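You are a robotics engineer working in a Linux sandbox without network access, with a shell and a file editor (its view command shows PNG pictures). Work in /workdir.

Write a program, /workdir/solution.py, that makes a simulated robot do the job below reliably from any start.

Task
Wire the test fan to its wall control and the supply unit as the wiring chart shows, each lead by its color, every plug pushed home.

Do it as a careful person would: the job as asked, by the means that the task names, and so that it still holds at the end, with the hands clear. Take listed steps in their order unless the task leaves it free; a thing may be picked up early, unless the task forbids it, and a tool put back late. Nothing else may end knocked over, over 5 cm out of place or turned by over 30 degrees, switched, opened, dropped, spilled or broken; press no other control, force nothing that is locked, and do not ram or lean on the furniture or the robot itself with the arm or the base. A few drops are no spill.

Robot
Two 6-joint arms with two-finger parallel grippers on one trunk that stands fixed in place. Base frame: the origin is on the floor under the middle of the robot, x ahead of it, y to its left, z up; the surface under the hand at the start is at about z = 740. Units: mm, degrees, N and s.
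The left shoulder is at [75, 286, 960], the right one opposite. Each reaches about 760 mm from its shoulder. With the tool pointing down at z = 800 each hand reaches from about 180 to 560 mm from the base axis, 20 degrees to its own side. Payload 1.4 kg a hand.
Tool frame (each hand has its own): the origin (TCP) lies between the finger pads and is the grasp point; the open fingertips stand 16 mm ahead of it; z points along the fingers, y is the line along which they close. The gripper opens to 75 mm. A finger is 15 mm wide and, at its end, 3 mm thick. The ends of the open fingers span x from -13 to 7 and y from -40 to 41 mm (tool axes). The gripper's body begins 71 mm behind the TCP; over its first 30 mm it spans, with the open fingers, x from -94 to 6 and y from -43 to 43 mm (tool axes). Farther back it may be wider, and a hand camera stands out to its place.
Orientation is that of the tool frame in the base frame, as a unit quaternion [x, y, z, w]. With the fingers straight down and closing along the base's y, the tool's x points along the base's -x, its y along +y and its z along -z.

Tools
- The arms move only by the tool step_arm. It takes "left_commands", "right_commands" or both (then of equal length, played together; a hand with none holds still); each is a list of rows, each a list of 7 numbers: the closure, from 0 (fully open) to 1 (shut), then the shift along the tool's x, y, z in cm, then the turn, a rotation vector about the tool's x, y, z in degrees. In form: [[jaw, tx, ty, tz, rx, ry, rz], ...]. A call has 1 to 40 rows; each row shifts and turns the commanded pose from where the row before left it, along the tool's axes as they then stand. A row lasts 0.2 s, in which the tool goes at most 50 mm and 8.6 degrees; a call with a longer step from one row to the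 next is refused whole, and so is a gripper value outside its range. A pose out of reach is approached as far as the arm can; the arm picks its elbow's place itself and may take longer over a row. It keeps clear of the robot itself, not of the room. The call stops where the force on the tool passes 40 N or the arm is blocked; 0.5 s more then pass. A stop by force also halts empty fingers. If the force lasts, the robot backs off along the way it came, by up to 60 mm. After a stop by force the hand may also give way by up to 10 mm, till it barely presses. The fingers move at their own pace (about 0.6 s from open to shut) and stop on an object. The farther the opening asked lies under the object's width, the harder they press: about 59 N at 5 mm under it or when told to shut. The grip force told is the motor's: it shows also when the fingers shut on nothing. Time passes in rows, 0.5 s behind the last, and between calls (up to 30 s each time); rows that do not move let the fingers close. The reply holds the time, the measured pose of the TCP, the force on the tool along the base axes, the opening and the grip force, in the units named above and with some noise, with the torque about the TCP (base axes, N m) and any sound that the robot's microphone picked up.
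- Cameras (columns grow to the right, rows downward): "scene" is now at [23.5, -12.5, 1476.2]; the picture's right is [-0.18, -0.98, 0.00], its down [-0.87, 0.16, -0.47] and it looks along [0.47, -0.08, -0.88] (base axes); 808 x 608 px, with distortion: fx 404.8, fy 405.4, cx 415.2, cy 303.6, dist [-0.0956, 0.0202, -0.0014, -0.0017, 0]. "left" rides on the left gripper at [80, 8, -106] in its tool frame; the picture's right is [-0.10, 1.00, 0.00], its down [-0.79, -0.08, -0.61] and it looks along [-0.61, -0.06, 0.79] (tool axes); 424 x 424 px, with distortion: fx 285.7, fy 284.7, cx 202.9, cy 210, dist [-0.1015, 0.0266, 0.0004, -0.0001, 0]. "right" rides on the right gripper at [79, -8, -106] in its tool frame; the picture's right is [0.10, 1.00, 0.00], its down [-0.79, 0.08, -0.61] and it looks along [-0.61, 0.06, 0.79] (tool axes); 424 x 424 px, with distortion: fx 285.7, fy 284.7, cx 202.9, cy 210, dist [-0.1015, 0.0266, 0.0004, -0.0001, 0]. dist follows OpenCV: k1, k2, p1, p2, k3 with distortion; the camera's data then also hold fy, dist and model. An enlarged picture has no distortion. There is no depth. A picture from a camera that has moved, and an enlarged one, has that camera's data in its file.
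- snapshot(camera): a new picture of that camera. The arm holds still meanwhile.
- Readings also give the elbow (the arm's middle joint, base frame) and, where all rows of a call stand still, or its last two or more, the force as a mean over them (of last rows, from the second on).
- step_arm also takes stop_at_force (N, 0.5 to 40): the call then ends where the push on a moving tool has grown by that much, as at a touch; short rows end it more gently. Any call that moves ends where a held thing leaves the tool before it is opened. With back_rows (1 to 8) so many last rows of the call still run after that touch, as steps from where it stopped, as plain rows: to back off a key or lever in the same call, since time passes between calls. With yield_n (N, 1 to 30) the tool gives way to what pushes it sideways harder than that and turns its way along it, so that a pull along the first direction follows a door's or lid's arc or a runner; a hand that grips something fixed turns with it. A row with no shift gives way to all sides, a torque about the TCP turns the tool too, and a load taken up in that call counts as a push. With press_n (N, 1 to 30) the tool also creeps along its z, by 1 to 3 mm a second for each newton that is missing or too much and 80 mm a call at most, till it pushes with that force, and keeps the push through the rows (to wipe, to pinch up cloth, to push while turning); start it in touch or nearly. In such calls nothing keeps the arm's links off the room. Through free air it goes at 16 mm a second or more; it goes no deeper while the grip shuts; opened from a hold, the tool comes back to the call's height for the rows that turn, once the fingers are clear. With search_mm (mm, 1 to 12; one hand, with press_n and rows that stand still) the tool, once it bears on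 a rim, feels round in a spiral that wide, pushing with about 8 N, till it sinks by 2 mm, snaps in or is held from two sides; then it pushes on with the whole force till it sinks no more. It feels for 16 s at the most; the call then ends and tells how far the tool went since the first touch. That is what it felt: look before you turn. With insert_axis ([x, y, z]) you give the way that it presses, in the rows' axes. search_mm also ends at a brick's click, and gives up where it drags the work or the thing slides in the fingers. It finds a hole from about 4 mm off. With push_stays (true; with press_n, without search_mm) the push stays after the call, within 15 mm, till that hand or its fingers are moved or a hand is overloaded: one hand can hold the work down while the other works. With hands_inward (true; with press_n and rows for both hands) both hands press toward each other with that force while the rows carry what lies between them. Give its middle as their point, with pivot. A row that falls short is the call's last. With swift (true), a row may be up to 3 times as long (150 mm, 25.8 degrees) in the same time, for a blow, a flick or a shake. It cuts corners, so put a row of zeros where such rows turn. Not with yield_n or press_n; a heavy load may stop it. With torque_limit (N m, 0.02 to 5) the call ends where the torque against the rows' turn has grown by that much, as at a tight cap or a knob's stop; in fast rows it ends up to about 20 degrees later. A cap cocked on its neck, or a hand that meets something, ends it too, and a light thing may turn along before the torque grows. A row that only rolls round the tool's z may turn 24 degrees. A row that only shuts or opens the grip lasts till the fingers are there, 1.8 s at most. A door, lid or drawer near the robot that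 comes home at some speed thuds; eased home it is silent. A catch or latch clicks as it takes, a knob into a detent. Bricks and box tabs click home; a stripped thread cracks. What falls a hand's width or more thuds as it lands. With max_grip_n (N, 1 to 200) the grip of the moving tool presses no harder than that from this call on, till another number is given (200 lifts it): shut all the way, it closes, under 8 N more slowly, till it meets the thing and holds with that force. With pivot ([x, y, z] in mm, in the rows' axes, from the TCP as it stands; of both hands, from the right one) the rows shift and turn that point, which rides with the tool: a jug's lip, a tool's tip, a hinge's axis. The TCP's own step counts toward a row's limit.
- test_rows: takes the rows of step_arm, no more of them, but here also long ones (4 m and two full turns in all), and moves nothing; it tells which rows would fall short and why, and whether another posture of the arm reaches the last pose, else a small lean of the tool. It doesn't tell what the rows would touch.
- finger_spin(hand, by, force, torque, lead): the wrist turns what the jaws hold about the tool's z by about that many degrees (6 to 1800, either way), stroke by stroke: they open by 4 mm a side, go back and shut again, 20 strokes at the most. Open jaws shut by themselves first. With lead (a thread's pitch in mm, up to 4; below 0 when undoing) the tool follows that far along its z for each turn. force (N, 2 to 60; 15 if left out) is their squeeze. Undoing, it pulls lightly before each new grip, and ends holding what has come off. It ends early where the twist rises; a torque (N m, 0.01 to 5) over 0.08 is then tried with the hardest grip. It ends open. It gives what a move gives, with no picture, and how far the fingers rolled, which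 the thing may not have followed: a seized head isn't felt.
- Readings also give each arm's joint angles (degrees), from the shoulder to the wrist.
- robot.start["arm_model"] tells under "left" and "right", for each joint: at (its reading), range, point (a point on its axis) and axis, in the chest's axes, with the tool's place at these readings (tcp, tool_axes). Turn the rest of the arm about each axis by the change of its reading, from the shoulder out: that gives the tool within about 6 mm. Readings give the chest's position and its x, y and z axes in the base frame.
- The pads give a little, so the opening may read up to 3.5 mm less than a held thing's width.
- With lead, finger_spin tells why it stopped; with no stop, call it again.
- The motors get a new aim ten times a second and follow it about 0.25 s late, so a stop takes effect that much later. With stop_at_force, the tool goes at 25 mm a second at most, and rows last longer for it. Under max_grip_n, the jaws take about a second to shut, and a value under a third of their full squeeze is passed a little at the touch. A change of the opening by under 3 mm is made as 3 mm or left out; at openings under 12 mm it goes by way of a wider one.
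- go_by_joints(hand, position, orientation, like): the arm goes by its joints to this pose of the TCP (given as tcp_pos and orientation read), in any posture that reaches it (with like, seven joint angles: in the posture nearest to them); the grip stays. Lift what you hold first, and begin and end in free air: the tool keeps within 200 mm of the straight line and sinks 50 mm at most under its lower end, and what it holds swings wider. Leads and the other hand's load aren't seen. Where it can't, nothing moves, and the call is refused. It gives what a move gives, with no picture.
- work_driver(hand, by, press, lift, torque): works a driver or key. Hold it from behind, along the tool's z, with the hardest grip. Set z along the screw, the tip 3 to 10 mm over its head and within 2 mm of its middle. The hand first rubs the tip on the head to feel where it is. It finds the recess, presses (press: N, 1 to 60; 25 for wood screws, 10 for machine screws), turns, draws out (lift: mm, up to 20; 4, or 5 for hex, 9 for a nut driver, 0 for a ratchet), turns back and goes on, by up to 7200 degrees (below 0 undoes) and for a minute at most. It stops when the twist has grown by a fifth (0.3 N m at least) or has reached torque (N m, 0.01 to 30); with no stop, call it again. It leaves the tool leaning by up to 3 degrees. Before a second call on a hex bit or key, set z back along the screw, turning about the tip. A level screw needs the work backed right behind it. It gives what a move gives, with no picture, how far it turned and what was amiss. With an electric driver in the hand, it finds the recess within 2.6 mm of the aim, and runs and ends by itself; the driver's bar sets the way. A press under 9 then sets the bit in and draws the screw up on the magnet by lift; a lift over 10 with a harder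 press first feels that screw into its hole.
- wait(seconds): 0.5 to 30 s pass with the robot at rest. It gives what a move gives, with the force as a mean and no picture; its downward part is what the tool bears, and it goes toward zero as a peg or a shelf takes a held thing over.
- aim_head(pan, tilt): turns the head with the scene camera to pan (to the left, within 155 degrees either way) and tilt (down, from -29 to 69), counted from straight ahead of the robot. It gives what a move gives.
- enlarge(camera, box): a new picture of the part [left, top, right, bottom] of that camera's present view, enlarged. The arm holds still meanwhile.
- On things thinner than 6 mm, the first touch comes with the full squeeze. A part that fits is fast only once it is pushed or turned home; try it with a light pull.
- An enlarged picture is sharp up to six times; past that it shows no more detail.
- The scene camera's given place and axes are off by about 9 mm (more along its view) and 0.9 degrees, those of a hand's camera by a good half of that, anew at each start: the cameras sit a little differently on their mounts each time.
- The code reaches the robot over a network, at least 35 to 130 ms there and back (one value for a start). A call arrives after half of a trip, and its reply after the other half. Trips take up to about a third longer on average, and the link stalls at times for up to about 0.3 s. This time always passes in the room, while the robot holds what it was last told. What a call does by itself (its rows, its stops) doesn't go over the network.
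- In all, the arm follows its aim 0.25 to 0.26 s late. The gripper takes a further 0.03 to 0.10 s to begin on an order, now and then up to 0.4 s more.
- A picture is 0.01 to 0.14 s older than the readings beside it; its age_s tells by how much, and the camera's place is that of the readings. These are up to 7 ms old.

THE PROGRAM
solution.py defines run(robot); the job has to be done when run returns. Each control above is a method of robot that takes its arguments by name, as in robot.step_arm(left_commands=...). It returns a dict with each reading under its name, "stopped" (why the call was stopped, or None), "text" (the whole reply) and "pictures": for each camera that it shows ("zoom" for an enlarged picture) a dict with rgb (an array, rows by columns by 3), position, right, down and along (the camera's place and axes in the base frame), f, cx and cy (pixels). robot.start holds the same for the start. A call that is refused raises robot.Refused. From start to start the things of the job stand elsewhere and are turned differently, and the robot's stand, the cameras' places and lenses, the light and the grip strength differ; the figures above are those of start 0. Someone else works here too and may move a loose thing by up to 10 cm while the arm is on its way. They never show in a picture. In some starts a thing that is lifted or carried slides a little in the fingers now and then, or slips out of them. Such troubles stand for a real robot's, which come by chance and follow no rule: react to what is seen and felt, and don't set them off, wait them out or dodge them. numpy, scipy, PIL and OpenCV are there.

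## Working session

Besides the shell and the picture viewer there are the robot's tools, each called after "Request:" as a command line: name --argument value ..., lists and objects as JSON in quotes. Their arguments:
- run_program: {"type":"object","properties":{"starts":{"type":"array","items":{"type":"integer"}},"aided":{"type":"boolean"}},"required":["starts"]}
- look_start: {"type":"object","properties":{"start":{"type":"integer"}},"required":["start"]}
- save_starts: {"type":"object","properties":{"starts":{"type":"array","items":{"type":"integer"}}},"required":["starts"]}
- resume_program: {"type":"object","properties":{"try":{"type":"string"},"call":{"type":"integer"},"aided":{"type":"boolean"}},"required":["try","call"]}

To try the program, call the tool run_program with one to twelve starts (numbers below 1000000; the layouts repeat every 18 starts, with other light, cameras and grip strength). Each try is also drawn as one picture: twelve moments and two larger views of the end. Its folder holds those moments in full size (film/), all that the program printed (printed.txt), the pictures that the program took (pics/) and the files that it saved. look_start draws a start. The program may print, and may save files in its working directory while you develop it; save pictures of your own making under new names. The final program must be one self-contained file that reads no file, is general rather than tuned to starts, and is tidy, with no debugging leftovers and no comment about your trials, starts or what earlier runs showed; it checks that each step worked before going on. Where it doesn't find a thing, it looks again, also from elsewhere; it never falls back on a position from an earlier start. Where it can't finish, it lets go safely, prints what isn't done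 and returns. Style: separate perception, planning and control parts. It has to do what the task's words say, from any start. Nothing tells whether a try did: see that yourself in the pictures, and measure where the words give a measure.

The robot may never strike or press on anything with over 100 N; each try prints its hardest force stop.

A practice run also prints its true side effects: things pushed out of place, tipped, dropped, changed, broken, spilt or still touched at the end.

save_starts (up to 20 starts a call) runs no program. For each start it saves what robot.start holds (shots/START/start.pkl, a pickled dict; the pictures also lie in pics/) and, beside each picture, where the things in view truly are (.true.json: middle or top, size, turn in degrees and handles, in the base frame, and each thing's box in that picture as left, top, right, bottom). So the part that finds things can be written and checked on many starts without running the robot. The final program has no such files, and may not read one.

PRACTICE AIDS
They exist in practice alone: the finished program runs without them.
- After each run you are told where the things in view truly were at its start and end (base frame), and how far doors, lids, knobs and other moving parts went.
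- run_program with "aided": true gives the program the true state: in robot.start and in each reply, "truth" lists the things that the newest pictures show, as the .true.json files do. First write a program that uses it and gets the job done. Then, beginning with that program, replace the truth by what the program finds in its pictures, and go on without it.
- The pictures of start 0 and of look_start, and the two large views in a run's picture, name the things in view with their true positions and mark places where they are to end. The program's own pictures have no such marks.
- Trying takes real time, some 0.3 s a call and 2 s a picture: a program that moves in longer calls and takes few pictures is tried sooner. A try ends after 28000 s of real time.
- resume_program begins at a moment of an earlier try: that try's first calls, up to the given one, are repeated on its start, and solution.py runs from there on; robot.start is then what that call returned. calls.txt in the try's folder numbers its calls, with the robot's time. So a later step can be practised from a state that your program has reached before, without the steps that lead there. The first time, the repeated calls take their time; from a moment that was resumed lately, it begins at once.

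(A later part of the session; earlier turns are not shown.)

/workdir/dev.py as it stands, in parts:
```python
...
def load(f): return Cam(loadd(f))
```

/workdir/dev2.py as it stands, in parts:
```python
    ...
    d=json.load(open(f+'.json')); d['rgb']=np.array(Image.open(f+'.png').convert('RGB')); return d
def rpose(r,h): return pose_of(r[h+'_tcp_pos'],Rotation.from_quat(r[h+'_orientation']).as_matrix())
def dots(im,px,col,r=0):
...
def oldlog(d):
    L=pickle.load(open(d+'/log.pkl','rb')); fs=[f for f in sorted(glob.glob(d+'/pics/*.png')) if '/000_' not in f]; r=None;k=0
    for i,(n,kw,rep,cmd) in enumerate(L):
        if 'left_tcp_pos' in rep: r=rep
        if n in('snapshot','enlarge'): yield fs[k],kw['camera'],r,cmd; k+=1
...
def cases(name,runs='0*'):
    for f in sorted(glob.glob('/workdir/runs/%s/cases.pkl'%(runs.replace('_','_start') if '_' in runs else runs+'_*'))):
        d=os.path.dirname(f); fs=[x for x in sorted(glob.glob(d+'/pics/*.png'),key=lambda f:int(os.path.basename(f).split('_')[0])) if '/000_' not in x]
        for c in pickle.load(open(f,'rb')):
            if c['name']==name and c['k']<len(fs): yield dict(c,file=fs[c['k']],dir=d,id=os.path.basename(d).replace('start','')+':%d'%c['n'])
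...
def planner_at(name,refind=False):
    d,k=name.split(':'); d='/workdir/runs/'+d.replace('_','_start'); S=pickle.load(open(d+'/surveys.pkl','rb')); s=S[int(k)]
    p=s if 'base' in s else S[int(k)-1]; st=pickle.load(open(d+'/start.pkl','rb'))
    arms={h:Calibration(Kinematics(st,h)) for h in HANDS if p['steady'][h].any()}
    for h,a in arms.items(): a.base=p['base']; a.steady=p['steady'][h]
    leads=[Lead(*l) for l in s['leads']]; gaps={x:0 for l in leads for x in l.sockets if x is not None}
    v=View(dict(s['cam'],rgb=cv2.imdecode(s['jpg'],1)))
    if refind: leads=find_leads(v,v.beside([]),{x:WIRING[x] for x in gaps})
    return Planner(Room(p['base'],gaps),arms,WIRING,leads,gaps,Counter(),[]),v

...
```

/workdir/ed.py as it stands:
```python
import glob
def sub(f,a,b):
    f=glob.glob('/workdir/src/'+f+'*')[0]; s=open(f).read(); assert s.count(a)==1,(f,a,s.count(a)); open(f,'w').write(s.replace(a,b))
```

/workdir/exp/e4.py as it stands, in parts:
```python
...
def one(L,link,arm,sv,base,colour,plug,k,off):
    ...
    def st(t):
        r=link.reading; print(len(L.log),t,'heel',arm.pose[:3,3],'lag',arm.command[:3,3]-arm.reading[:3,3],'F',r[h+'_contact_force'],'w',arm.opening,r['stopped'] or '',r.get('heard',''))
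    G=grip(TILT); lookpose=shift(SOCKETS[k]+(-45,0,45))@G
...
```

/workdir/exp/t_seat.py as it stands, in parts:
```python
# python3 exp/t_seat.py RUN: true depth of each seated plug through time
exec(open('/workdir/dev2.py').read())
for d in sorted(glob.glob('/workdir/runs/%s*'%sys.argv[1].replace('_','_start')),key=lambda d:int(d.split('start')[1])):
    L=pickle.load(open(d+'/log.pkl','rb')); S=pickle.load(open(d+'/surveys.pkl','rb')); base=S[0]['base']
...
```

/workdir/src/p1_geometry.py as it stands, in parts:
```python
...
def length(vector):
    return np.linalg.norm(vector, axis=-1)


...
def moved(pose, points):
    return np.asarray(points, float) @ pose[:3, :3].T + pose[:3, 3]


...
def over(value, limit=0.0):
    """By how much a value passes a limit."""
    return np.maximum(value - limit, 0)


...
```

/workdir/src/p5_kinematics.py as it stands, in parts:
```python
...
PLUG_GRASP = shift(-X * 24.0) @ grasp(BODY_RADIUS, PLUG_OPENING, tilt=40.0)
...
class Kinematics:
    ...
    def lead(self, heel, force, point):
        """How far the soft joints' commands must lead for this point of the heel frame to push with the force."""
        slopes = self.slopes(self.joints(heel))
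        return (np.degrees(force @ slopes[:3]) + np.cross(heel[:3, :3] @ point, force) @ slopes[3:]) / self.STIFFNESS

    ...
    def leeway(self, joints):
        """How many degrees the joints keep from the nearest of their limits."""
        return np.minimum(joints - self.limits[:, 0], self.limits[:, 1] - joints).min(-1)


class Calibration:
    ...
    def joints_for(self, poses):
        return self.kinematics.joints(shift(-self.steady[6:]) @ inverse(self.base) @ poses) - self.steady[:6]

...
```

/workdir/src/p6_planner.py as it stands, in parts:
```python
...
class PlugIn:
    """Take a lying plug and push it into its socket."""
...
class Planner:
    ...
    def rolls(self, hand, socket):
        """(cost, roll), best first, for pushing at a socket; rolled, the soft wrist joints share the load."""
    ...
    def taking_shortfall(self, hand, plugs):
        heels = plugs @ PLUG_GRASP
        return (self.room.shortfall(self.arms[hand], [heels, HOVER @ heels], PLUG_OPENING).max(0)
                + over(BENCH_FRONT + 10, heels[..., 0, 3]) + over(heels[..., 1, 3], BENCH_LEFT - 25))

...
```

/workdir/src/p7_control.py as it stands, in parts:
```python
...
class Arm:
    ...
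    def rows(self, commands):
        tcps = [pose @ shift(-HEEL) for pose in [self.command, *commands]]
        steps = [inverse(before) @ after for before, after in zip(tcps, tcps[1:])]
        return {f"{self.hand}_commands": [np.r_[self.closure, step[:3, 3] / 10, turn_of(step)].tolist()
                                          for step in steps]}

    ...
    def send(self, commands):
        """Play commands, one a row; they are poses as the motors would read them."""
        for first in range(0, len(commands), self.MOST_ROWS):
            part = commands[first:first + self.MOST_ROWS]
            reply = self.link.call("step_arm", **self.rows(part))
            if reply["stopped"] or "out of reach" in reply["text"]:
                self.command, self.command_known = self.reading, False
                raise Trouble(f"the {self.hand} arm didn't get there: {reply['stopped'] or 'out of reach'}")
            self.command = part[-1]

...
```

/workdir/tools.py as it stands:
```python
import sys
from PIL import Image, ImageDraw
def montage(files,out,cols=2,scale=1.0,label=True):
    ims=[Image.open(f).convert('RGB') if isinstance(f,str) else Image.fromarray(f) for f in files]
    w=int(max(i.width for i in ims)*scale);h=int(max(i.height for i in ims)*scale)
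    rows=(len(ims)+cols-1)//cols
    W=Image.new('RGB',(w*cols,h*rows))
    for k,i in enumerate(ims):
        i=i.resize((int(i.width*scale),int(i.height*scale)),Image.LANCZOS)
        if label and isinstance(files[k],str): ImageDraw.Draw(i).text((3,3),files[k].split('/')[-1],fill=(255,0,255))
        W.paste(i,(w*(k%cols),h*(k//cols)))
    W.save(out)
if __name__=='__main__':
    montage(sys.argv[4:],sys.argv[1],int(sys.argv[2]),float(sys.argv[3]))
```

```bash
cd /workdir && cat src/p4_leads.py && timeout 500 python3 exp/t_seat.py 016
```

```text
MAP_SCALE = 1.5  # pixels a millimetre


def top_view(views):
    """One view straight down on the bench, put together from views taken from one place."""
    eye = views[0].pose[:3, 3]
    places = grid(np.arange(UNIT_DEPTH + 40, BENCH_FRONT - 30, -1 / MAP_SCALE),
                  np.arange(BENCH_LEFT + 30, BENCH_RIGHT - 10, -1 / MAP_SCALE), [0])[:, :, 0]
    total, weights = 0, 1e-6
    for view in views:
        pixels = view.project(places)
        weight = np.clip(np.minimum(pixels, view.size - 1 - pixels).min(-1, keepdims=True), 0, 60)
        total, weights = total + weight * sampled(view.rgb, pixels), weights + weight
    cy, cx, _ = (places[0, 0] - eye) * MAP_SCALE
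    return View(dict(rgb=np.uint8(np.rint(total / weights)), f=MAP_SCALE * eye[2], cx=cx, cy=cy,
                     position=eye, right=-Y, down=-X, along=-Z))


@dataclass
class Lead:
    """A lead as it lies: its cord, and at each end the plug (None if unseen) or the socket it sits in."""
    colour: str
    cord: np.ndarray
    plugs: tuple = (None, None)
    sockets: tuple = (None, None)

    @property
    def loose(self):
        return [end for end in (0, 1) if self.sockets[end] is None]

    @property
    def marks(self):
        """Points all over what of it lies on the bench."""
        body = grid(np.arange(-1, -BODY_LENGTH, -CORD_STEP), (-3.5, 3.5), [0]).reshape(-1, 3)
        return np.concatenate([self.cord] + [moved(plug, body) for plug in self.plugs if plug is not None])


def arc_lengths(path):
    return np.r_[0, np.cumsum(length(np.diff(path, axis=0)))]


class LeadFinder:
    """Finds the plugs and the cord of one lead in a top view, by the lead's tint.

    Worths are in millimetres of cord seen. Where the bench doesn't show, the cord may go on unseen.
    """
    BENDS = np.array([0, 6, -6, 14, -14, 26, -26, 45, -45])
    TRAILS_KEPT = 400

    def __init__(self, view, colour, tint, bench_shows, known_plugs):
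        self.view, self.colour, self.tint = view, colour, tint
        self.vacant = view.beside(plug_solid(plug, 3) for plug in known_plugs)
        cover = blurred(tint, 1.2 * MAP_SCALE)
        self.gains = 0.4 + 0.6 * cover - ramp(cover, 0.4, 0.15) * (0.6 + 2 * np.float32(bench_shows))

    def lying_plug(self, middle, yaw):
        """The plug near this place and heading that best has the tint and the outline of one: (worth, pose)."""
        _, plug = search_plug(self.view, self.tint, middle, 4, 1, yaw + np.arange(-8, 9, 4))
        changes = grid(np.arange(-9, 9.1), np.arange(-4.5, 4.6, 0.75), [0], [0], np.arange(-9, 10, 3)).reshape(-1, 5)
        middles = moved(plug, PLUG_PIVOT + changes[:, :3] + level_way(changes[:, 4]) * BODY_LENGTH / 4)
        worths = (200 * plug_scores(self.view, self.tint, middles, heading(plug[:3, 0]) + changes[:, 4])
                  + 7.5 * edge_scores(self.view, self.view.beside([]), plug, changes, 1.5, PLUG_SILHOUETTE))
        return worths.max() - {"white": 150, "black": 190}.get(self.colour, 220), changed_plug(plug, changes[worths.argmax()])

    def lying_plugs(self):
        """(worth, pose) of what may be a lying plug, each way round, best first."""
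        view, thickness, plugs = self.view, blurred(self.tint, 4 * MAP_SCALE), []
        while len(plugs) < 36 and thickness.max() > 0.25:
            pixel = cv2.minMaxLoc(thickness)[3]
            cv2.circle(thickness, pixel, int(16 * MAP_SCALE), 0, -1)
            _, rough = search_plug(view, self.tint, view.at_height(pixel, BODY_RADIUS)[0], 10, 2.5, np.arange(0, 360, 10))
            plugs += [self.lying_plug(body_middle(rough), heading(rough[:3, 0]) + flip) for flip in (0, 180)]
        return sorted(((worth, plug) for worth, plug in plugs
                       if worth > 0 and sampled(self.vacant, view.project(body_middle(plug))) > 0.5), key=lambda plug: -plug[0])

    def tail(self, plug):
        """Where on the bench a plug's cord seems to begin."""
        return self.view.at_height(self.view.project(moved(plug, PLUG_TAIL)), CORD_RADIUS)[0]

    def trails(self, start, yaws):
        """The best smooth trails from a place, as they grow step by step: (worths, points, headings at their ends)."""
        worths, trails, yaws = np.zeros(len(yaws)), np.tile(start, (len(yaws), 1, 1)), np.array(yaws)
        while trails.shape[1] * CORD_STEP < CORD_LENGTHS[self.colour] + 30:
            yaws = (yaws[:, None] + self.BENDS).ravel()
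            parents = np.arange(len(yaws)) // len(self.BENDS)
            places = trails[parents, -1] + CORD_STEP * level_way(yaws)
            gains = CORD_STEP * sampled(self.gains, self.view.project(places))
            retraced = (np.abs((trails[:, :-4] - trails[:, -1:]) @ (1, 1j, 0)) < 9).any(1)
            worths = (worths[:, None] - (self.BENDS / 16) ** 2).ravel() + np.where(retraced[parents], np.minimum(gains, -1), gains)
            order = np.argsort(-worths)
            _, firsts = np.unique((places[:, :2] // 2.5 @ (1e5, 1e2) + yaws % 360 // 15)[order], return_index=True)
            kept = order[np.sort(firsts)[:self.TRAILS_KEPT]]
            worths, trails, yaws = worths[kept], np.hstack([trails[parents[kept]], places[kept, None]]), yaws[kept]
            yield worths, trails, yaws

    def follow(self, start, yaws, plugs):
        """Follow the cord from a place to one of these plugs, or as far as it shows: (worth, cord, the plug there)."""
        ends, tails = [], [self.tail(plug) for _, plug in plugs]
        for worths, trails, yaws in self.trails(start, yaws):
            ends.append((worths[0], trails[0].copy(), None))
            missing = CORD_LENGTHS[self.colour] - trails.shape[1] * CORD_STEP
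            for tail, (worth, plug) in zip(tails, plugs):
                totals = (worths + worth + 30 - over(missing, 30) / 2 - over(-missing) - (length(trails[:, -1] - tail) / 2) ** 2
                          - (wrapped(yaws - heading(plug[:3, 0])) / 12) ** 2)
                ends.append((totals.max(), trails[totals.argmax()].copy(), plug))
        return max(ends, key=lambda end: end[0])

    def raised(self, cord, seated_ends):
        """The cord as it truly runs: from a socket it comes down to the bench in a long arch."""
        arcs, eye = arc_lengths(cord), self.view.pose[:3, 3]
        heights = np.interp(np.min([arcs + np.inf, arcs, arcs[-1] - arcs][:seated_ends + 1], 0), *CORD_ARCH)
        return eye + (cord - eye) * ((eye[2] - heights) / (eye[2] - CORD_RADIUS))[:, None]

    def find(self, sockets):
        """The lead, which sits in these sockets; None if it doesn't show."""
        seated = [(1e3, shift(SOCKETS[socket])) for socket in sockets]
        plugs, ways = seated[1:] or self.lying_plugs(), []
        for worth, first in seated[:1] or plugs[:4]:
            more, cord, last = self.follow(self.tail(first), [heading(-first[:3, 0])], plugs)
            ways.append((worth + more, cord, first, last))
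        if not ways:
            middle = self.view.at_height(cv2.minMaxLoc(blurred(self.tint, 8 * MAP_SCALE) * self.tint)[3], CORD_RADIUS)[0]
            _, cord, _ = self.follow(middle, range(0, 360, 15), [])
            ways.append((*self.follow(cord[-1], range(0, 360, 15), []), None))
        worth, cord, *ends = max(ways, key=lambda way: way[0])
        if CORD_STEP * sampled(self.tint, self.view.project(cord)).sum() < 50:
            return None
        cord = self.raised(ndimage.gaussian_filter1d(cord, 1.5, axis=0, mode="nearest"), len(sockets))
        ends[:len(sockets)] = [None] * len(sockets)
        return Lead(self.colour, cord, tuple(ends), (*sockets, None, None)[:2])


def find_leads(view, unhidden, filled):
    """The leads in a top view; filled gives the colour in each socket that holds a plug."""
    bare = bare_bench(view) * unhidden * view.rgb.any(2)
    shades, leads = tints(view.rgb, bare > 0.5, MAP_SCALE), []
    plugs = [shift(SOCKETS[socket]) for socket in filled]
    for colour in shades:  # black comes last, as the other plugs' shadows look like its own plugs
        others = np.max([shades[other] for other in shades if other != colour], 0)
        finder = LeadFinder(view, colour, shades[colour] * bare, bare * (1 - others), plugs)
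        lead = finder.find([socket for socket in filled if filled[socket] == colour])
        if lead is not None:
            leads.append(lead)
            plugs += [plug for plug in lead.plugs if plug is not None]
    return leads


def sight_leads(view, free, leads, colour, spot, reach):
    """By what way the leads around a spot lie off their mapped places, as a hand camera sees them.

    None if the lead of this colour isn't there.
    """
    shades = tints(view.rgb, (free * bare_bench(view)) > 0.5, view.pixels_per_mm(spot))
    span = np.linspace(-reach, reach, 41)
    ways, covers = grid(span, span, [0]).reshape(-1, 3), {}
    for lead in leads:
        weights = np.exp(-0.5 * (length(lead.marks - spot) / (reach + 5)) ** 2)
        pixels = view.project(lead.marks + ways[:, None])
        shows = view.contains(pixels) * sampled(free, pixels)
        shade = blurred(shades[lead.colour], 1.2 * view.pixels_per_mm(spot))
        covers[lead.colour] = (shows * (sampled(shade, pixels) - 0.3)) @ weights * CORD_STEP / (2.5 * (reach + 5))
    best = np.argmax(covers[colour] + sum(covers.values()) - 0.2 * (length(ways) / reach) ** 2)
    return ways[best] if covers[colour][best] > 0.05 else None


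016_start1 {}
016_start2 {}
016_start4 {0: [(906, -0.3), (937, 0.4)], 5: [(278, -0.4), (308, 0.3)], 6: [(365, -0.4), (445, 0.3), (1203, -0.4)]}
016_start5 {8: [(608, 2.1), (695, 0.1)]}
016_start6 {6: [(279, -0.2), (1136, 0.8)]}
016_start8 {4: [(433, 1.8)]}
016_start9 {}
016_start11 {5: [(247, 1.6)], 7: [(684, 4.5), (712, -0.5)]}
016_start12 {}
016_start13 {}
016_start15 {}
016_start17 {}
```

```bash
cd /workdir && python3 sm.py 016 8 11 5 4 6 1
```

```text
## 016_start1 | 0/31 [red:403p?]~l-red | 1/64 [black:331??]~r-black <UNSEEN> | 2/79 [black:331??]~r-black <UNSEEN> | 3/91 [black:331??]~r-black <UNSEEN> | 4/103 [black:331??]~r-black <UNSEEN> | 5/115 [black:331??]~r-black <UNSEEN> | 6/127 [black:331??]~r-black <UNSEEN> | 7/139 [black:331??]~r-black <UNSEEN> | 8/151 [black:331??]~r-blue | 9/184 [black:331??]l6 20N ok | 10/247 [black:327??]r5 20N ok | 11/325 [black:335??]~r-black | 12/358 [black:323??]l4 12N ok | 13/419 [black:323??]~r-red | 14/451 [black:307??]l8 24N ok | 15/518 [black:327??]~r-black <UNSEEN> | 16/533 [black:331??]r1
## 016_start4 | 0/22 [black:327p? white:499p?]~r-black | 1/54 [white:499p?]r3 22N ok | 2/116 [black:302S? white:499p?]~r-black | 3/147 [black:307S? red:411p? white:499p?]~r-black <UNSEEN> | 4/159 [black:306S? red:411p? white:499p?]~r-black <UNSEEN> | 5/171 [black:306S? red:411p? white:499p?]~r-black <UNSEEN> | 6/183 [black:307S? red:411p? white:499p?]~r-black <UNSEEN> | 7/195 [black:306S? red:411p? white:499p?]~r-blue | 8/227 [black:303S? red:411p? white:491p?]r5 18N ok | 9/285 [black:299S? red:411p? white:495p?]~r-blue | 10/315 [black:295S? red:411p? white:491p?]r6 15N ok | 11/372 [black:299S? red:407p? white:495p?]~r-black <UNSEEN> | 12/384 [black:299S? red:411p? white:495p?]r4 18N ok | 13/452 [black:300S? red:379S? white:491p?]~r-red |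 14/482 [black:300S? white:495p?]r8 <right force on the tool passed its limit at 40 N (the readin> | 15/503 [black:300S? white:495p?]r8 12N ok | 16/563 [black:300S? white:491p?]~r-black <UNSEEN> | 17/575 [black:300S? white:491p?]~r-white | 18/608 [black:300S? white:491p?]r1 15N ok | 19/667 [black:300S? white:465S?]~r-white | 20/699 [black:225S? white:471S?]~r-white | 21/732 [black:225S?]~r-white | 22/764 [black:296S?]r7 26N ok | 23/833 [black:293S?]~r-black <UNSEEN> | 24/847 [black:293S?]r0 15N ok | 25/913 [black:289S? green:556S?]~r-green | 26/946 [black:293S?]~r-green | 27/979 [black:293S?]~r-green | 28/1012 [black:293S? green:539S?]~r-green | 29/1044 [green:551S?]~r-green | 30/1075 r2 20N ok | 31/1148 ~r-green | 32/1180 ~r-green | 33/1212 ~r-green
## 016_start5 | 0/31 ~r-black | 1/62 r2 <fingers don't get down beside the black plug> | 2/100 r3 <right arm was blocked> NOT 25.2 | 3/181 ~r-black | 4/215 r2 15N ok | 5/272 l3 15N ok | 6/342 ~r-blue | 7/375 l6 18N ok | 8/433 l5 18N ok | 9/514 l8 <no plug shows between the fingers> | 10/533 l8 <left force on the tool passed its limit at 40 N (the reading> NOT 13.6 | 11/615 r4 18N ok | 12/671 [{8: 1.5}]Hr8 18N ok | 13/702 l1 15N ok | 14/769 [white:475S?]~r-white | 15/801 l7 20N ok | 16/880 r9 15N ok | 17/947 l0 15N ok <All ten plugs are home>
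## 016_start6 | 0/31 ~l-black | 1/65 l3 22N ok | 2/138 [black:254S?]~l-black <UNSEEN> | 3/150 [black:254S?]~l-black | 4/181 [black:303S?]~r-black <UNSEEN> | 5/194 [black:275S?]~l-black <UNSEEN> | 6/206 [black:279S?]~r-black <UNSEEN> | 7/219 [black:275S?]l6 15N ok | 8/286 [black:311S?]l5 12N ok | 9/350 ~l-black | 10/382 ~l-red | 11/415 [white:391?p]~l-red | 12/447 [white:391p? green:579p?]l4 18N ok | 13/506 [white:391p?]~l-red | 14/539 [black:164S?]~r-red | 15/571 [black:237S?]l8 <fingers don't get down beside the red plug> | 16/616 [black:255S?]~l-black <UNSEEN> | 17/628 [black:259S?]l8 <left force on the tool passed its limit at 40 N (the reading> NOT 3.6 | 18/705 [red:386S?]l1 26N ok | 19/771 [red:385S?]~r-white <UNSEEN> | 20/786 [red:385S?]~r-white | 21/819 [red:385S?]l7 15N ok | 22/875 ~l-black | 23/906 [black:259S?]~l-red | 24/936 r9 22N ok | 25/1000 [black:255S?]~l-green | 26/1032 [black:255S?]l0 15N ok | 27/1101 [black:279S?]~l-black <UNSEEN> | 28/1113 [black:303S?]~l-red | 29/1143 [black:276S?]~l-black <UNSEEN> | 30/1155 [black:276S?]~l-red | 31/1186 [black:287S?]~l-black <UNSEEN> | 32/1198 ~r-red | 33/1230 [black:282S?]~l-black <UNSEEN>
## 016_start8 | 0/29 r2 20N ok | 1/94 l3 20N ok | 2/156 ~r-blue | 3/187 r6 18N ok | 4/258 r5 15N ok | 5/319 l8 18N ok | 6/386 r4 12N ok | 7/440 [white:495p?]r7 15N ok | 8/509 [white:474S?]~l-white | 9/541 [white:476S?]~r-white | 10/577 r1 18N ok | 11/640 l0 22N ok | 12/707 l9 22N ok <All ten plugs are home>
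## 016_start11 | 0/33 ~r-black | 1/64 r2 15N ok | 2/126 l3 15N ok | 3/191 l5 15N ok | 4/254 l6 <fingers don't get down beside the blue plug> | 5/293 l6 <fingers don't get down beside the blue plug> | 6/332 ~l-blue | 7/365 l6 20N ok | 8/437 l8 18N ok | 9/495 l4 12N ok | 10/551 l1 18N ok | 11/614 l7 <left force on the tool passed its limit at 40 N (the reading> NOT -0.5 | 12/691 [{7: 5.0}]Hr7 15N ok | 13/719 l0 18N ok | 14/785 r9 20N ok <All ten plugs are home>
```

```bash
cd /workdir; grep -A75 '^== 386' runs/016_start8/printed.txt | sed -n '1,75p' | cut -c1-110; grep -A70 '^== 191' runs/016_start11/printed.txt | tail -42 | cut -c1-110
```

```text
== 386 t388 PlugIn right red ->4 roll 0 from [-184.  -34.] 87
   389 sight (array([-0.5,  0.9,  0. ]), array([0., 0., 0.]))
   391 sight (array([-2.2,  2. ,  0. ]), array([0., 0., 0.]))
   395 touch z 1.3 lag -6.4
   396 in hand [ 0.8 -1.9 -0.6] [0.  1.1 0.1]
   width 10.6
   397 learn 4 [ 2.6  0.4 -1.5] [0. 0. 0.]
   400 learn 0.5 [-0.7  2.   1.8] [0.2 0.5 0.4]
   401 in hand [-2.4 -0.3  0.7] [-0.   5.1  1.3]
   403 in hand [ 1.7  0.2 -1.3] [-0.   1.1  1. ]
    404 d -12.9 [ 0.3 -1. ] rear [ 0.2 -0.8] lag 2
    406 d -8.2 [0.6 1. ] rear [0.8 0.1] lag 1
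    408 d -5.3 [1.3 0.6] rear [ 1.6 -0.9] lag 1
    410 d -3.1 [0.8 0.9] rear [ 1.1 -1. ] lag 1
    412 d -2.2 [-0.4 -1.9] rear [-0.1 -3.8] lag 2
    414 d -1.0 [-0.3 -0.8] rear [ 0. -3.] lag 2
    416 d 2.4 [0.6 1.2] rear [ 1.1 -1.8] lag 1
    418 d 3.6 [0.4 0.7] rear [ 0.8 -2.5] lag 2
    420 d 4.4 [0.4 0.8] rear [ 0.8 -2.5] lag 3
    422 d 4.6 [0.4 0.8] rear [ 0.7 -2.4] lag 5
    424 d 4.8 [0.4 0.8] rear [ 0.5 -2.3] lag 7
     F [9. 0. 0.] 
    426 d 10.9 [-0.1  4.4] rear [0.7 1.5] lag 42
     F [12.  -0.3 -0.5] SNAP
   LEFT 4 snapped
   gaps - - -2.0 -1.5 -2.0 -2.0 -2.0 - -2.0 -
-- 439 survey black:343SS blue:184SS red:421SS white:495p? green:595pp {}
== 440 t440 PlugIn right white ->7 roll -40 from [ -81. -638.] -66
   443 sight (array([ 0.7, -4.6,  0. ]), array([ 0.,  0., -1.]))
   445 sight (array([ 2.2, -4.7,  0. ]), array([0., 0., 0.]))
   452 touch z 0.2 lag -7.6
   453 in hand [ 1.  -2.3 -0.4] [-0.   1.  -0.6]
   width 10.6
   454 learn 4 [-1.9  1.7  0.2] [0. 0. 0.]
   457 learn 0.5 [1.6 1.2 0.1] [ 0.4 -0.1  0.2]
   458 in hand [-1.  -0.1  0.2] [-0.   2.1 -1.1]
   460 in hand [ 0.2 -0.  -0.1] [-0.   1.9 -0.9]
    461 d -15.6 [2.4 1.7] rear [1.2 4.5] lag 3
    463 d -12.5 [1.3 0.7] rear [0.2 2.9] lag 2
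    465 d -9.4 [-0.8 -0.1] rear [-1.7  1.5] lag 3
    467 d -5.8 [0.2 0.1] rear [-0.5  1.1] lag 2
    469 d -3.4 [-0.1  0.5] rear [-0.7  1. ] lag 2
    471 d -2.0 [ 1.4 -1.3] rear [ 0.8 -1. ] lag 3
    473 d -1.7 [ 1.3 -0.5] rear [ 0.5 -0.2] lag 2
    475 d -1.0 [0.5 0. ] rear [-0.3  0.3] lag 4
    477 d -0.9 [ 0.5 -0. ] rear [-0.5  0.2] lag 6
     F [ 4.5 -0.6  0.1] 
    479 d 0.6 [-0.5  0.8] rear [-0.3  0.6] lag 15
     F [4.5 0.2 0.6] 
    481 d 1.0 [-0.5  0.9] rear [-0.3  0.8] lag 17
     F [4.5 0.4 1.1] 
    483 d 1.4 [-0.5  1. ] rear [-0.3  1. ] lag 19
     F [4.5 0.7 1.7] 
    485 d 1.6 [-0.5  1.2] rear [-0.3  1.2] lag 20
     F [4.5 1.  2.2] 
    487 d 1.9 [-0.6  1.2] rear [-0.3  1. ] lag 22
     F [4.5 1.4 2.6] 
    489 d 1.7 [-0.5  1.3] rear [-0.2  1.3] lag 23
     F [4.5 1.7 3.2] 
    491 d 1.7 [-0.5  1.4] rear [-0.2  1.4] lag 24
     F [9. 0. 0.] 
    493 d 6.5 [-0.9  2.3] rear [-0.1  1.1] lag 32
     F [12.   0.  -0.3] 
    495 d 7.8 [-1.   2.6] rear [-0.4  1.4] lag 43
     F [15.   0.1 -0.7] SNAP
   LEFT 7 snapped
   gaps - - -2.0 -2.0 -2.0 -2.0 -2.0 -2.0 -2.0 -
-- 508 survey black:343SS blue:188SS red:425SS white:474S? green:595pp {}
== 509 t497 Relay left white at [-115. -143.] op 17 lean [0. 0.] by [-25. -40.] yaw -0
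   512 sight_leads [-1.5  1.5  0. ]
   514 sight_leads [-0.5 -4.   0. ]
   521 touch z 0.9 lag -7.0
   width 1.9
   522 learn 12 [ 9.   0.  -0.7] [0. 0. 0.]
   531 touch z 0.5 lag -8.2
   LEFT 5 snapped
   gaps - - -2.0 -2.0 - -2.0 - - - -
-- 253 survey black:145SS blue:339Sp red:419pp white:523pp green:599pp {}
== 254 t259 PlugIn left blue ->6 roll -40 from [-104. -329.] -80
   257 sight (array([ 0.5, -0.5,  0. ]), array([0., 0., 1.]))
   259 sight (array([ 0.4, -1.3,  0. ]), array([ 0.,  0., -1.]))
   263 touch z 4.5 lag -10.2
   264 in hand [ 3.2 -0.1 -4.2] [0.  2.  0.9]
   268 touch z 4.8 lag -8.6
   269 in hand [-1. -3. -4.] [0.  1.9 1. ]
   274 touch z 4.7 lag -9.5
   275 in hand [ 1.3 -2.  -4.3] [-0.   2.   1.6]
   282 touch z 4.5 lag -8.7
   283 in hand [-3.   0.5 -3.6] [-0.   1.8  1.7]
With the blue lead: the fingers don't get down beside the blue plug.
   gaps - - -2.0 -2.0 - -2.0 - - - -
-- 292 survey black:148SS blue:339Sp red:419pp white:519pp green:599pp {}
== 293 t299 PlugIn left blue ->6 roll -40 from [-100. -334.] -79
   296 sight (array([ 0.2, -0.2,  0. ]), array([0., 0., 1.]))
   298 sight (array([ 0.3, -1. ,  0. ]), array([ 0.,  0., -0.]))
   302 touch z 4.6 lag -10.4
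   303 in hand [ 3.8 -1.2 -4.3] [ 0.   1.6 -0.1]
   307 touch z 4.8 lag -9.8
   308 in hand [ 1.  -3.3 -4.4] [-0.   2.1 -1.1]
   315 touch z 4.4 lag -9.1
   316 in hand [-0.4 -0.1 -4.4] [-0.   2.  -1.1]
   321 touch z 4.4 lag -9.0
   322 in hand [-3.1 -1.6 -3.9] [ 0.   2.5 -0.7]
With the blue lead: the fingers don't get down beside the blue plug.
   gaps - - -2.0 -2.0 - -2.0 - - - -
-- 331 survey black:151SS blue:338Sp red:419pp white:519pp green:599pp {}
== 332 t339 Relay left blue at [-158. -170.] op 17 lean [0. 0.] by [ -1. -85.] yaw 50
   335 sight_leads [-1.5  0.   0. ]
   337 sight_leads [0.5 0.5 0. ]
   343 touch z 1.5 lag -6.4
   width 3.2
   344 learn 12 [ 3.   0.  -1.4] [0. 0. 0.]
   355 touch z 1.1 lag -10.4
   gaps - - -2.0 -2.0 - -2.0 - - - -
-- 364 survey black:161SS blue:333Sp red:419pp white:519pp green:599pp {}
== 365 t375 PlugIn left blue ->6 roll -40 from [-102. -352.] -84
   368 sight (array([0.5, 0.2, 0. ]), array([ 0.,  0., -1.]))
```

```bash
cd /workdir && cat > exp/t_tr.py <<'EOF'
# python3 exp/t_tr.py 016_8 420 434 red: true plug places per call
exec(open('/workdir/dev2.py').read())
d='/workdir/runs/'+sys.argv[1].replace('_','_start'); L=pickle.load(open(d+'/log.pkl','rb')); S=pickle.load(open(d+'/surveys.pkl','rb')); base=S[0]['base']
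for i in range(int(sys.argv[2]),int(sys.argv[3])):
    n,k,r,_=L[i]
    if r is None: print(i,n,'refused'); continue
    T=[moved(base,t['centre']).round(1) for t in r.get('truth',[]) if t['name'].endswith('plug') and sys.argv[4] in t['name']]
    h='left' if 'left_commands' in k else 'right'
    print(i,n,k.get('camera',''),r.get('clock'),r.get('heard') or '',r.get('stopped') or '',(r.get(h+'_tcp_pos'),r.get(h+'_contact_force'),r.get(h+'_width'),len(k[h+'_commands'])) if n=='step_arm' else '',*T)
EOF
python3 exp/t_tr.py 016_8 420 436 red; grep -B22 -m1 'LEFT 5' runs/016_start11/printed.txt | cut -c1-100;  python3 exp/t_tr.py 016_11 236 250 blue
```

```text
420 step_arm  424.9   ([446.3, 45.5, 810.5], [-5.7, -3.0, 1.7], 10.6, 1) [ -19.8 -232.6   43. ] [ -12.  -452.8   45. ]
421 enlarge right None    [ -19.8 -232.6   43. ] [ -12.  -452.8   45. ]
422 step_arm  425.9   ([446.6, 45.4, 810.3], [-9.7, -8.5, 5.2], 10.6, 1) [ -18.8 -232.7   43. ] [ -12.  -452.8   45. ]
423 enlarge right None    [ -18.8 -232.7   43. ] [ -12.  -452.8   45. ]
424 step_arm  427.4   ([457.0, 42.1, 817.0], [-6.7, 2.7, -1.0], 10.6, 4) [ -12.8 -232.7   46. ] [ -12.  -452.8   45. ]
425 enlarge right None    [ -12.8 -232.7   46. ] [ -12.  -452.8   45. ]
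426 step_arm  428.7 snap  ([461.1, 40.0, 816.9], [-18.4, -9.1, 2.9], 10.6, 2) [ -10.8 -232.8   46. ] [ -12.  -452.8   45. ]
427 step_arm  429.9   ([458.3, 44.1, 815.6], [-4.7, -1.7, 0.2], 10.6, 3) [  -9.8 -232.8   46. ] [ -12.  -452.8   45. ]
428 step_arm  430.9   ([455.7, 47.3, 814.9], [-0.3, -0.1, 1.9], 10.6, 2) [  -9.8 -232.8   46. ] [ -12.  -452.8   45. ]
429 step_arm  432.1   ([457.3, 46.0, 814.9], [-0.3, -0.7, 0.4], 18.6, 2) [ -10.8 -232.8   45. ] [ -12.  -452.8   45. ]
430 step_arm  433.6   ([446.4, 50.1, 829.0], [2.1, 2.4, -1.6], 18.6, 4) [ -10.8 -232.8   45. ] [ -12.  -452.8   45. ]
431 step_arm  435.2   ([401.7, 54.5, 872.1], [2.4, 2.5, -1.0], 18.6, 5) [ -10.8 -232.8   45. ] [ -12.  -452.8   45. ]
432 step_arm  440.0   ([377.7, -299.0, 1209.4], [1.1, 0.6, 2.6], 18.6, 21) [ -10.8 -232.8   45. ] [ -12.  -452.8   45. ]
433 enlarge scene None    [ -10.8 -232.8   45. ] [ -12.  -452.8   45. ]
434 enlarge scene None    [ -10.8 -232.8   45. ] [ -12.  -452.8   45. ]
435 enlarge scene None    [ -10.8 -232.8   45. ] [ -12.  -452.8   45. ]
   206 learn 0.5 [0.4 3.9 0.4] [ 0.2 -0.6  0.8]
   207 in hand [-0.9  0.6  0.2] [ 0.   3.1 -0.7]
   209 in hand [ 1.   0.4 -0.1] [ 0.   2.8 -0.4]
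    210 d -14.3 [-1.8  1. ] rear [-1.   3.2] lag 2
    212 d -11.2 [-0.9 -0.6] rear [-0.2  1.2] lag 1
    214 d -7.3 [ 0.4 -1.1] rear [0.8 0.1] lag 0
    216 d -5.0 [ 0.6 -0.6] rear [0.9 0.2] lag 0
    218 d -3.3 [ 0.3 -0.3] rear [0.5 0.2] lag 1
    220 d -1.6 [ 0.1 -0.2] rear [0.1 0. ] lag 2
    222 d 1.2 [0.7 0.2] rear [0.5 0. ] lag 1
    224 d 2.3 [0.2 0.7] rear [0.  0.4] lag 2
    226 d 4.3 [0.3 1. ] rear [-0.1  0.4] lag 2
    228 d 6.2 [0.4 1.3] rear [-0.1  0.4] lag 3
    230 d 8.0 [0.5 1.5] rear [-0.3  0.2] lag 4
    232 d 8.3 [0.5 1.5] rear [-0.2  0.2] lag 4
    234 d 8.3 [0.5 1.5] rear [-0.3  0.1] lag 5
    236 d 8.4 [0.5 1.4] rear [-0.3  0.1] lag 5
     F [9. 0. 0.] 
    238 d 5.0 [0.4 1.3] rear [-0.   0.3] lag 54
     F [12.  0.  0.] 
    240 d 6.3 [0.6 1.6] rear [0.1 0.5] lag 72
     F [15.  0.  0.] SNAP
   LEFT 5 snapped
236 step_arm  246.8   ([521.0, 47.9, 777.1], [-11.7, 1.4, -0.1], 10.8, 4) [ -15.4 -239.1   45. ] [-103.7 -305.     6. ]
237 enlarge left None    [ -15.4 -239.1   45. ] [-103.7 -305.     6. ]
238 step_arm  247.9   ([523.1, 48.3, 777.4], [-13.8, -0.1, -1.5], 10.8, 2) [ -14.4 -239.1   45. ] [-103.7 -305.     6. ]
239 enlarge left None    [ -14.4 -239.1   45. ] [-103.7 -305.     6. ]
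240 step_arm  249.1 snap  ([526.2, 48.7, 777.0], [-18.4, -0.4, -0.1], 10.8, 2) [ -12.4 -239.1   45. ] [-103.7 -305.     6. ]
241 step_arm  250.7   ([522.8, 47.9, 776.8], [-0.2, -2.0, -3.4], 10.8, 5) [ -12.4 -239.1   45. ] [-103.7 -305.     6. ]
242 step_arm  251.6   ([521.1, 47.4, 775.8], [-2.9, 1.2, 0.7], 10.8, 2) [ -12.4 -239.1   45. ] [-103.7 -305.     6. ]
243 step_arm  252.8   ([520.7, 46.8, 776.0], [-0.3, 0.3, -0.3], 18.8, 2) [ -12.4 -238.1   45. ] [-103.7 -305.     6. ]
244 step_arm  254.3   ([506.6, 59.1, 785.5], [5.0, -2.1, -3.5], 18.8, 4) [ -12.4 -238.1   45. ] [-103.7 -305.     6. ]
245 step_arm  255.9   ([462.2, 58.0, 830.8], [2.8, -1.4, -3.4], 18.8, 5) [ -12.4 -238.1   45. ] [-103.7 -305.     6. ]
246 step_arm  259.3   ([375.8, 298.7, 1206.8], [0.8, 0.4, 3.5], 18.8, 14) [ -12.4 -238.1   45. ] [-103.7 -305.     6. ]
247 enlarge scene None    [ -12.4 -238.1   45. ] [-103.7 -305.     6. ]
248 enlarge scene None    [ -12.4 -238.1   45. ] [-103.7 -305.     6. ]
249 enlarge scene None    [ -12.4 -238.1   45. ] [-103.7 -305.     6. ]
```

```bash
cd /workdir && cat > exp/t_stop.py <<'EOF'
# python3 exp/t_stop.py RUN: calls before each stop
exec(open('/workdir/dev2.py').read())
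import re
for d in sorted(glob.glob('/workdir/runs/%s*'%sys.argv[1].replace('_','_start')),key=lambda d:int(d.split('start')[1])):
    L=pickle.load(open(d+'/log.pkl','rb')); P=open(d+'/printed.txt').read().split('\n')
    for i,(n,k,r,_) in enumerate(L):
        if r and r.get('stopped'):
            h='left' if 'left_commands' in k or k.get('hand')=='left' else 'right'
            act=[l for l in P if l.startswith('==') and int(l.split()[1])<=i][-1:]
            print(os.path.basename(d),i,act,r['stopped'][:230])
            for j in range(i-8,i+3):
                if L[j][0]=='step_arm':
                    q=L[j][2]; at=[x for x,l in enumerate(P) if l.startswith('    %d d'%j)]
                    print('   ',j,q[h+'_tcp_pos'],q[h+'_contact_force'],'%.0f'%length(q[h+'_contact_force']),q.get('heard') or '','| before:',*(l.strip() for l in P[at[0]:at[0]+2] if len(l)<70) if at else '')
EOF
python3 exp/t_stop.py 016
```

```text
016_start4 491 ['== 482 t492 PlugIn right red ->8 roll -40 from [ -60. -541.] -56'] stopped in row 1 (right hand): the force on the tool passed its limit at 40 N (the readings are from after the stop); the commanded pose is now the measured one
    483 [238.2, -496.7, 810.6] [-2.1, 1.3, 0.7] 3  | before:
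    485 [237.8, -499.8, 782.2] [0.8, 1.8, 2.9] 4  | before:
    487 [237.1, -498.7, 764.0] [0.2, -0.4, 2.8] 3  | before:
    488 [237.8, -500.0, 758.4] [-1.3, 3.9, 10.1] 11  | before:
    489 [237.8, -500.0, 758.1] [-1.4, 5.2, 14.6] 16  | before:
    491 [237.4, -500.5, 758.9] [0.8, 1.0, 0.5] 1  | before:
    492 [235.4, -500.0, 758.9] [0.6, 0.5, 2.4] 3  | before:
    493 [226.2, -491.3, 810.8] [-0.9, -0.6, -2.8] 3  | before:
016_start5 165 ['== 100 t130 PlugIn right black ->3 roll 40 from [-150. -130.] 111'] stopped in row 2 (right hand): the arm was blocked; the commanded pose is now the measured one
    157 [512.8, 56.6, 787.0] [-17.8, -3.2, -0.7] 18  | before: 157 d 6.3 [-0.8 -0.9] rear [-0.4 -3.4] lag 64 F [12.   0.2  1.6]
    159 [514.9, 55.3, 788.8] [-25.1, -4.3, 0.2] 25  | before: 159 d 6.4 [-0.8 -0.4] rear [-0.2 -2.7] lag 91 F [15.   0.3  2.8]
    161 [516.5, 54.3, 789.9] [-22.9, -1.6, -4.1] 23  | before: 161 d 7.1 [-1.   1.3] rear [-0.3 -1. ] lag 113 F [18.   0.3  3. ]
    163 [517.3, 54.0, 790.4] [-24.7, -1.5, 0.0] 25  | before: 163 d 7.4 [-1.   1.7] rear [-0.4 -0.5] lag 129 F [20.   0.3  3. ]
    165 [518.4, 47.2, 795.4] [-4.6, -1.4, 1.5] 5  | before: 165 d 7.5 [-1.   2.3] rear [-0.2 -0. ] lag 139
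    166 [521.6, 49.4, 797.1] [0.7, 0.3, 1.4] 2  | before:
    167 [526.6, 50.0, 799.5] [0.3, -1.0, -0.8] 1  | before:
016_start5 599 ['== 533 t552 PlugIn left red ->8 roll -40 from [-152. -415.] -103'] stopped in row 2 (left hand): the force on the tool passed its limit at 40 N (the readings are from after the stop); the commanded pose is now the measured one
    591 [526.5, -187.1, 782.5] [-9.5, 5.9, 2.5] 11  | before: 591 d 2.9 [-0.3 -0. ] rear [-0.8 -0. ] lag 6 F [4.5 0.6 0.1]
    593 [533.4, -187.1, 782.9] [-14.3, 5.8, -0.2] 15  | before: 593 d 5.4 [0.  1.3] rear [-0.3 -0.4] lag 29 F [9. 0. 0.]
    595 [536.2, -186.8, 782.9] [-21.7, 10.4, 2.9] 24  | before: 595 d 9.8 [0.1 2.4] rear [-0.1 -0.6] lag 60 F [12.  0.  0.]
    597 [539.1, -185.9, 783.4] [-21.8, 7.1, 2.9] 23  | before: 597 d 10.9 [0.2 2.6] rear [-0.2 -0.4] lag 84 F [15.  0.  0.]
    599 [534.7, -187.4, 783.5] [-12.3, 11.4, 2.2] 17  | before: 599 d 12.1 [0.2 2.9] rear [-0.2 -0. ] lag 102
    600 [533.9, -188.4, 783.5] [-3.3, 3.4, 2.0] 5  | before:
    601 [533.8, -188.4, 783.5] [-1.9, 2.3, 1.9] 4  | before:
016_start6 686 ['== 628 t664 PlugIn left red ->8 roll -10 from [-141. -346.] -103'] stopped in row 2 (left hand): the force on the tool passed its limit at 40 N (the readings are from after the stop); the commanded pose is now the measured one
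    678 [470.3, -143.8, 809.1] [-16.5, -0.3, 3.6] 17  | before: 678 d 5.4 [3.8 3.1] rear [3.4 1.6] lag 103 F [20.  -5.  -2.8]
    680 [471.0, -143.3, 808.9] [-18.1, -0.6, 4.0] 19  | before: 680 d 5.4 [3.4 2.8] rear [3.1 1.5] lag 112 F [22.  -5.  -3.5]
    682 [471.7, -142.5, 808.3] [-27.3, 8.4, 5.1] 29  | before: 682 d 5.4 [3.4 2.8] rear [3.1 1.6] lag 120 F [24.  -5.  -4.3]
    684 [472.2, -142.1, 808.4] [-24.8, 3.4, 6.4] 26  | before: 684 d 5.4 [3.4 2.8] rear [3.1 1.6] lag 128 F [26. -5. -5.]
    686 [464.6, -131.9, 801.6] [-9.2, 11.4, 0.6] 15  | before: 686 d 5.4 [3.4 2.8] rear [3.1 1.5] lag 136
    687 [462.7, -135.8, 802.7] [-0.5, -0.5, 1.2] 1  | before:
    688 [462.5, -140.3, 803.5] [0.6, -1.1, 1.4] 2  | before:
016_start9 121 ['== 63 t90 PlugIn right black ->2 roll -10 from [-100. -150.] 100'] stopped in row 2 (right hand): the force on the tool passed its limit at 40 N (the readings are from after the stop); the commanded pose is now the measured one
    113 [515.3, 55.5, 800.2] [-24.3, -4.8, 0.8] 25  | before: 113 d 9.3 [0.2 2.2] rear [ 0.5 -0.1] lag 80 F [18.  -0.1  0.1]
    115 [516.3, 55.0, 800.3] [-22.6, -0.4, 0.5] 23  | before: 115 d 9.7 [0.1 2.4] rear [0.4 0.1] lag 95 F [20.  -0.1  0.1]
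    117 [517.2, 54.5, 800.6] [-27.4, -5.5, -1.2] 28  | before: 117 d 10.0 [0.1 2.4] rear [0.3 0. ] lag 104 F [22.  -0.1  0.1]
    119 [518.3, 54.3, 801.4] [-20.1, 7.5, 1.0] 21  | before: 119 d 10.6 [0.1 2.6] rear [0.5 0.1] lag 112 F [24.  -0.1  0.1]
    121 [515.8, 58.6, 800.5] [-9.0, -8.5, -1.7] 12 snap | before: 121 d 10.9 [-0.1  2.7] rear [0.2 0.1] lag 120
    122 [515.3, 59.7, 800.3] [0.9, 0.3, 0.6] 1  | before:
    123 [515.3, 59.8, 799.9] [-2.6, -1.1, 0.5] 3  | before:
016_start11 672 ['== 614 t596 PlugIn left white ->7 roll -40 from [-187. -543.] -90'] stopped in row 2 (left hand): the force on the tool passed its limit at 40 N (the readings are from after the stop); the commanded pose is now the measured one
    664 [529.3, -89.7, 778.6] [-19.3, 2.8, 5.9] 20  | before: 664 d 5.1 [0.5 1.1] rear [0.4 1. ] lag 93 F [18.  -0.2 -0.6]
    666 [529.7, -89.7, 779.0] [-18.7, 2.1, 5.1] 19  | before: 666 d 5.1 [0.5 1.1] rear [0.1 1.3] lag 107 F [20.  -0.3 -1. ]
    668 [530.8, -89.4, 779.8] [-20.7, 1.4, 2.3] 21  | before: 668 d 5.6 [0.5 1.2] rear [0.1 1.2] lag 116 F [22.  -0.3 -1.3]
    670 [531.6, -89.2, 779.4] [-32.3, 7.2, 4.8] 33  | before: 670 d 5.3 [0.6 1.2] rear [0.1 1.2] lag 123 F [24.  -0.3 -1.6]
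    672 [523.5, -89.5, 778.9] [-7.9, 5.7, 3.3] 10  | before: 672 d 5.7 [0.6 1.2] rear [0.1 1.2] lag 131
    673 [522.6, -90.6, 778.8] [-1.6, 2.1, 3.8] 5  | before:
    674 [522.7, -90.9, 778.3] [-2.9, 2.4, 3.9] 5  | before:
016_start13 486 ['== 428 t464 PlugIn left red ->8 roll -10 from [-162. -434.] -69'] stopped in row 2 (left hand): the force on the tool passed its limit at 40 N (the readings are from after the stop); the commanded pose is now the measured one
    478 [461.1, -149.6, 813.5] [-25.2, 9.0, -1.2] 27  | before: 478 d 9.7 [0.3 2.4] rear [0.2 0. ] lag 105 F [20.  0.  0.]
    480 [464.1, -149.1, 814.9] [-17.6, -4.4, -2.5] 18  | before: 480 d 10.1 [0.3 2.5] rear [0.2 0.2] lag 115 F [22.  0.  0.]
    482 [467.2, -147.8, 814.6] [-31.7, 12.7, 0.6] 34  | before: 482 d 14.0 [0.5 4.7] rear [0.3 1.3] lag 122 F [24.  -0.1 -0.4]
    484 [468.0, -147.4, 814.8] [-25.3, -0.8, 2.1] 25  | before: 484 d 14.4 [0.5 4.5] rear [0.2 1.3] lag 130 F [26.  -0.1 -0.8]
    486 [458.6, -155.9, 812.8] [-0.4, -1.2, -0.1] 1  | before: 486 d 14.5 [0.5 4.4] rear [0.4 1.2] lag 140
    487 [458.2, -156.3, 812.8] [1.2, -5.0, 1.8] 5  | before:
    488 [458.0, -156.4, 812.5] [1.1, -4.6, 0.3] 5  | before:
```

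```bash
cd /workdir && cat > /tmp/e.py <<'EOF'
import sys; sys.path.insert(0,'/workdir')
from ed import sub
sub('p6','''                    cost = 3 * (self.WANTED_PUSH - push) + abs(roll) / 6 + over(20, leeway) / 2
''','''                    cost = (3 + 6 * self.tried[PushHome, socket]) * (self.WANTED_PUSH - push) + abs(roll) / 6 + over(20, leeway) / 2
''')
sub('p6','''                for hand in self.arms:
                    if self.taking_shortfall(hand, plug) == 0:
                        yield from ((cost + more, PlugIn(hand, lead.colour, plug, socket, roll))
                                    for more, roll in self.rolls(hand, socket)[:2])
''','''                for hand, arm in self.arms.items():
                    if self.taking_shortfall(hand, plug) == 0:
                        strain = over(20, arm.kinematics.leeway(arm.joints_for(plug @ PLUG_GRASP)))
                        yield from ((cost + strain + more, PlugIn(hand, lead.colour, plug, socket, roll))
                                    for more, roll in self.rolls(hand, socket))
''')
sub('p6','for cost, roll in self.rolls(hand, socket)[:2])','for cost, roll in self.rolls(hand, socket))')
EOF
python3 /tmp/e.py; ls surv | grep -E '_(1|19)_' | head -40 | tr '\n' ' '; FAN=1 python3 exp/v_plan.py 016_1:0 016_1:1 015_1:0 015_1:1
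```

```text
015_1_00.pkl 015_1_01.pkl 015_1_02.pkl 015_1_03.pkl 015_1_04.pkl 015_1_05.pkl 015_1_06.pkl 015_1_07.pkl 015_1_08.pkl 015_1_09.pkl 015_1_10.pkl 015_1_11.pkl 015_1_12.pkl 015_1_13.pkl 015_1_14.pkl 015_1_15.pkl 015_1_16.pkl 016_1_00.pkl 016_1_01.pkl 016_1_02.pkl 016_1_03.pkl 016_1_04.pkl 016_1_05.pkl 016_1_06.pkl 016_1_07.pkl 016_1_08.pkl 016_1_09.pkl 016_1_10.pkl 016_1_11.pkl 016_1_12.pkl 016_1_13.pkl 016_1_14.pkl 016_1_15.pkl 016_1:0 1.6s ['Relay left red at [-47.  91.] op 24 lean [0. 0.] by [26. 81.] yaw -25', 'Relay left red at [-63.   9.] op 17 lean [0. 0.] by [-53. 122.] yaw -50']
016_1:1 1.5s ['Relay right black at [-139. -233.] op 17 lean [0. 0.] by [-75. -80.] yaw -0', 'Relay left black at [-144. -224.] op 17 lean [0. 0.] by [-75. -80.] yaw -0']
015_1:0 1.6s ['Relay left red at [-47.  91.] op 24 lean [0. 0.] by [26. 81.] yaw -25', 'Relay left red at [-51.  55.] op 17 lean [0. 0.] by [24. 80.] yaw -25']
015_1:1 1.5s ['Relay left red at [-247. -233.] op 17 lean [-30.   0.] by [  22. -118.] yaw 50', 'Relay left red at [-247. -233.] op 17 lean [-30.   0.] by [  49. -118.] yaw 25']
```

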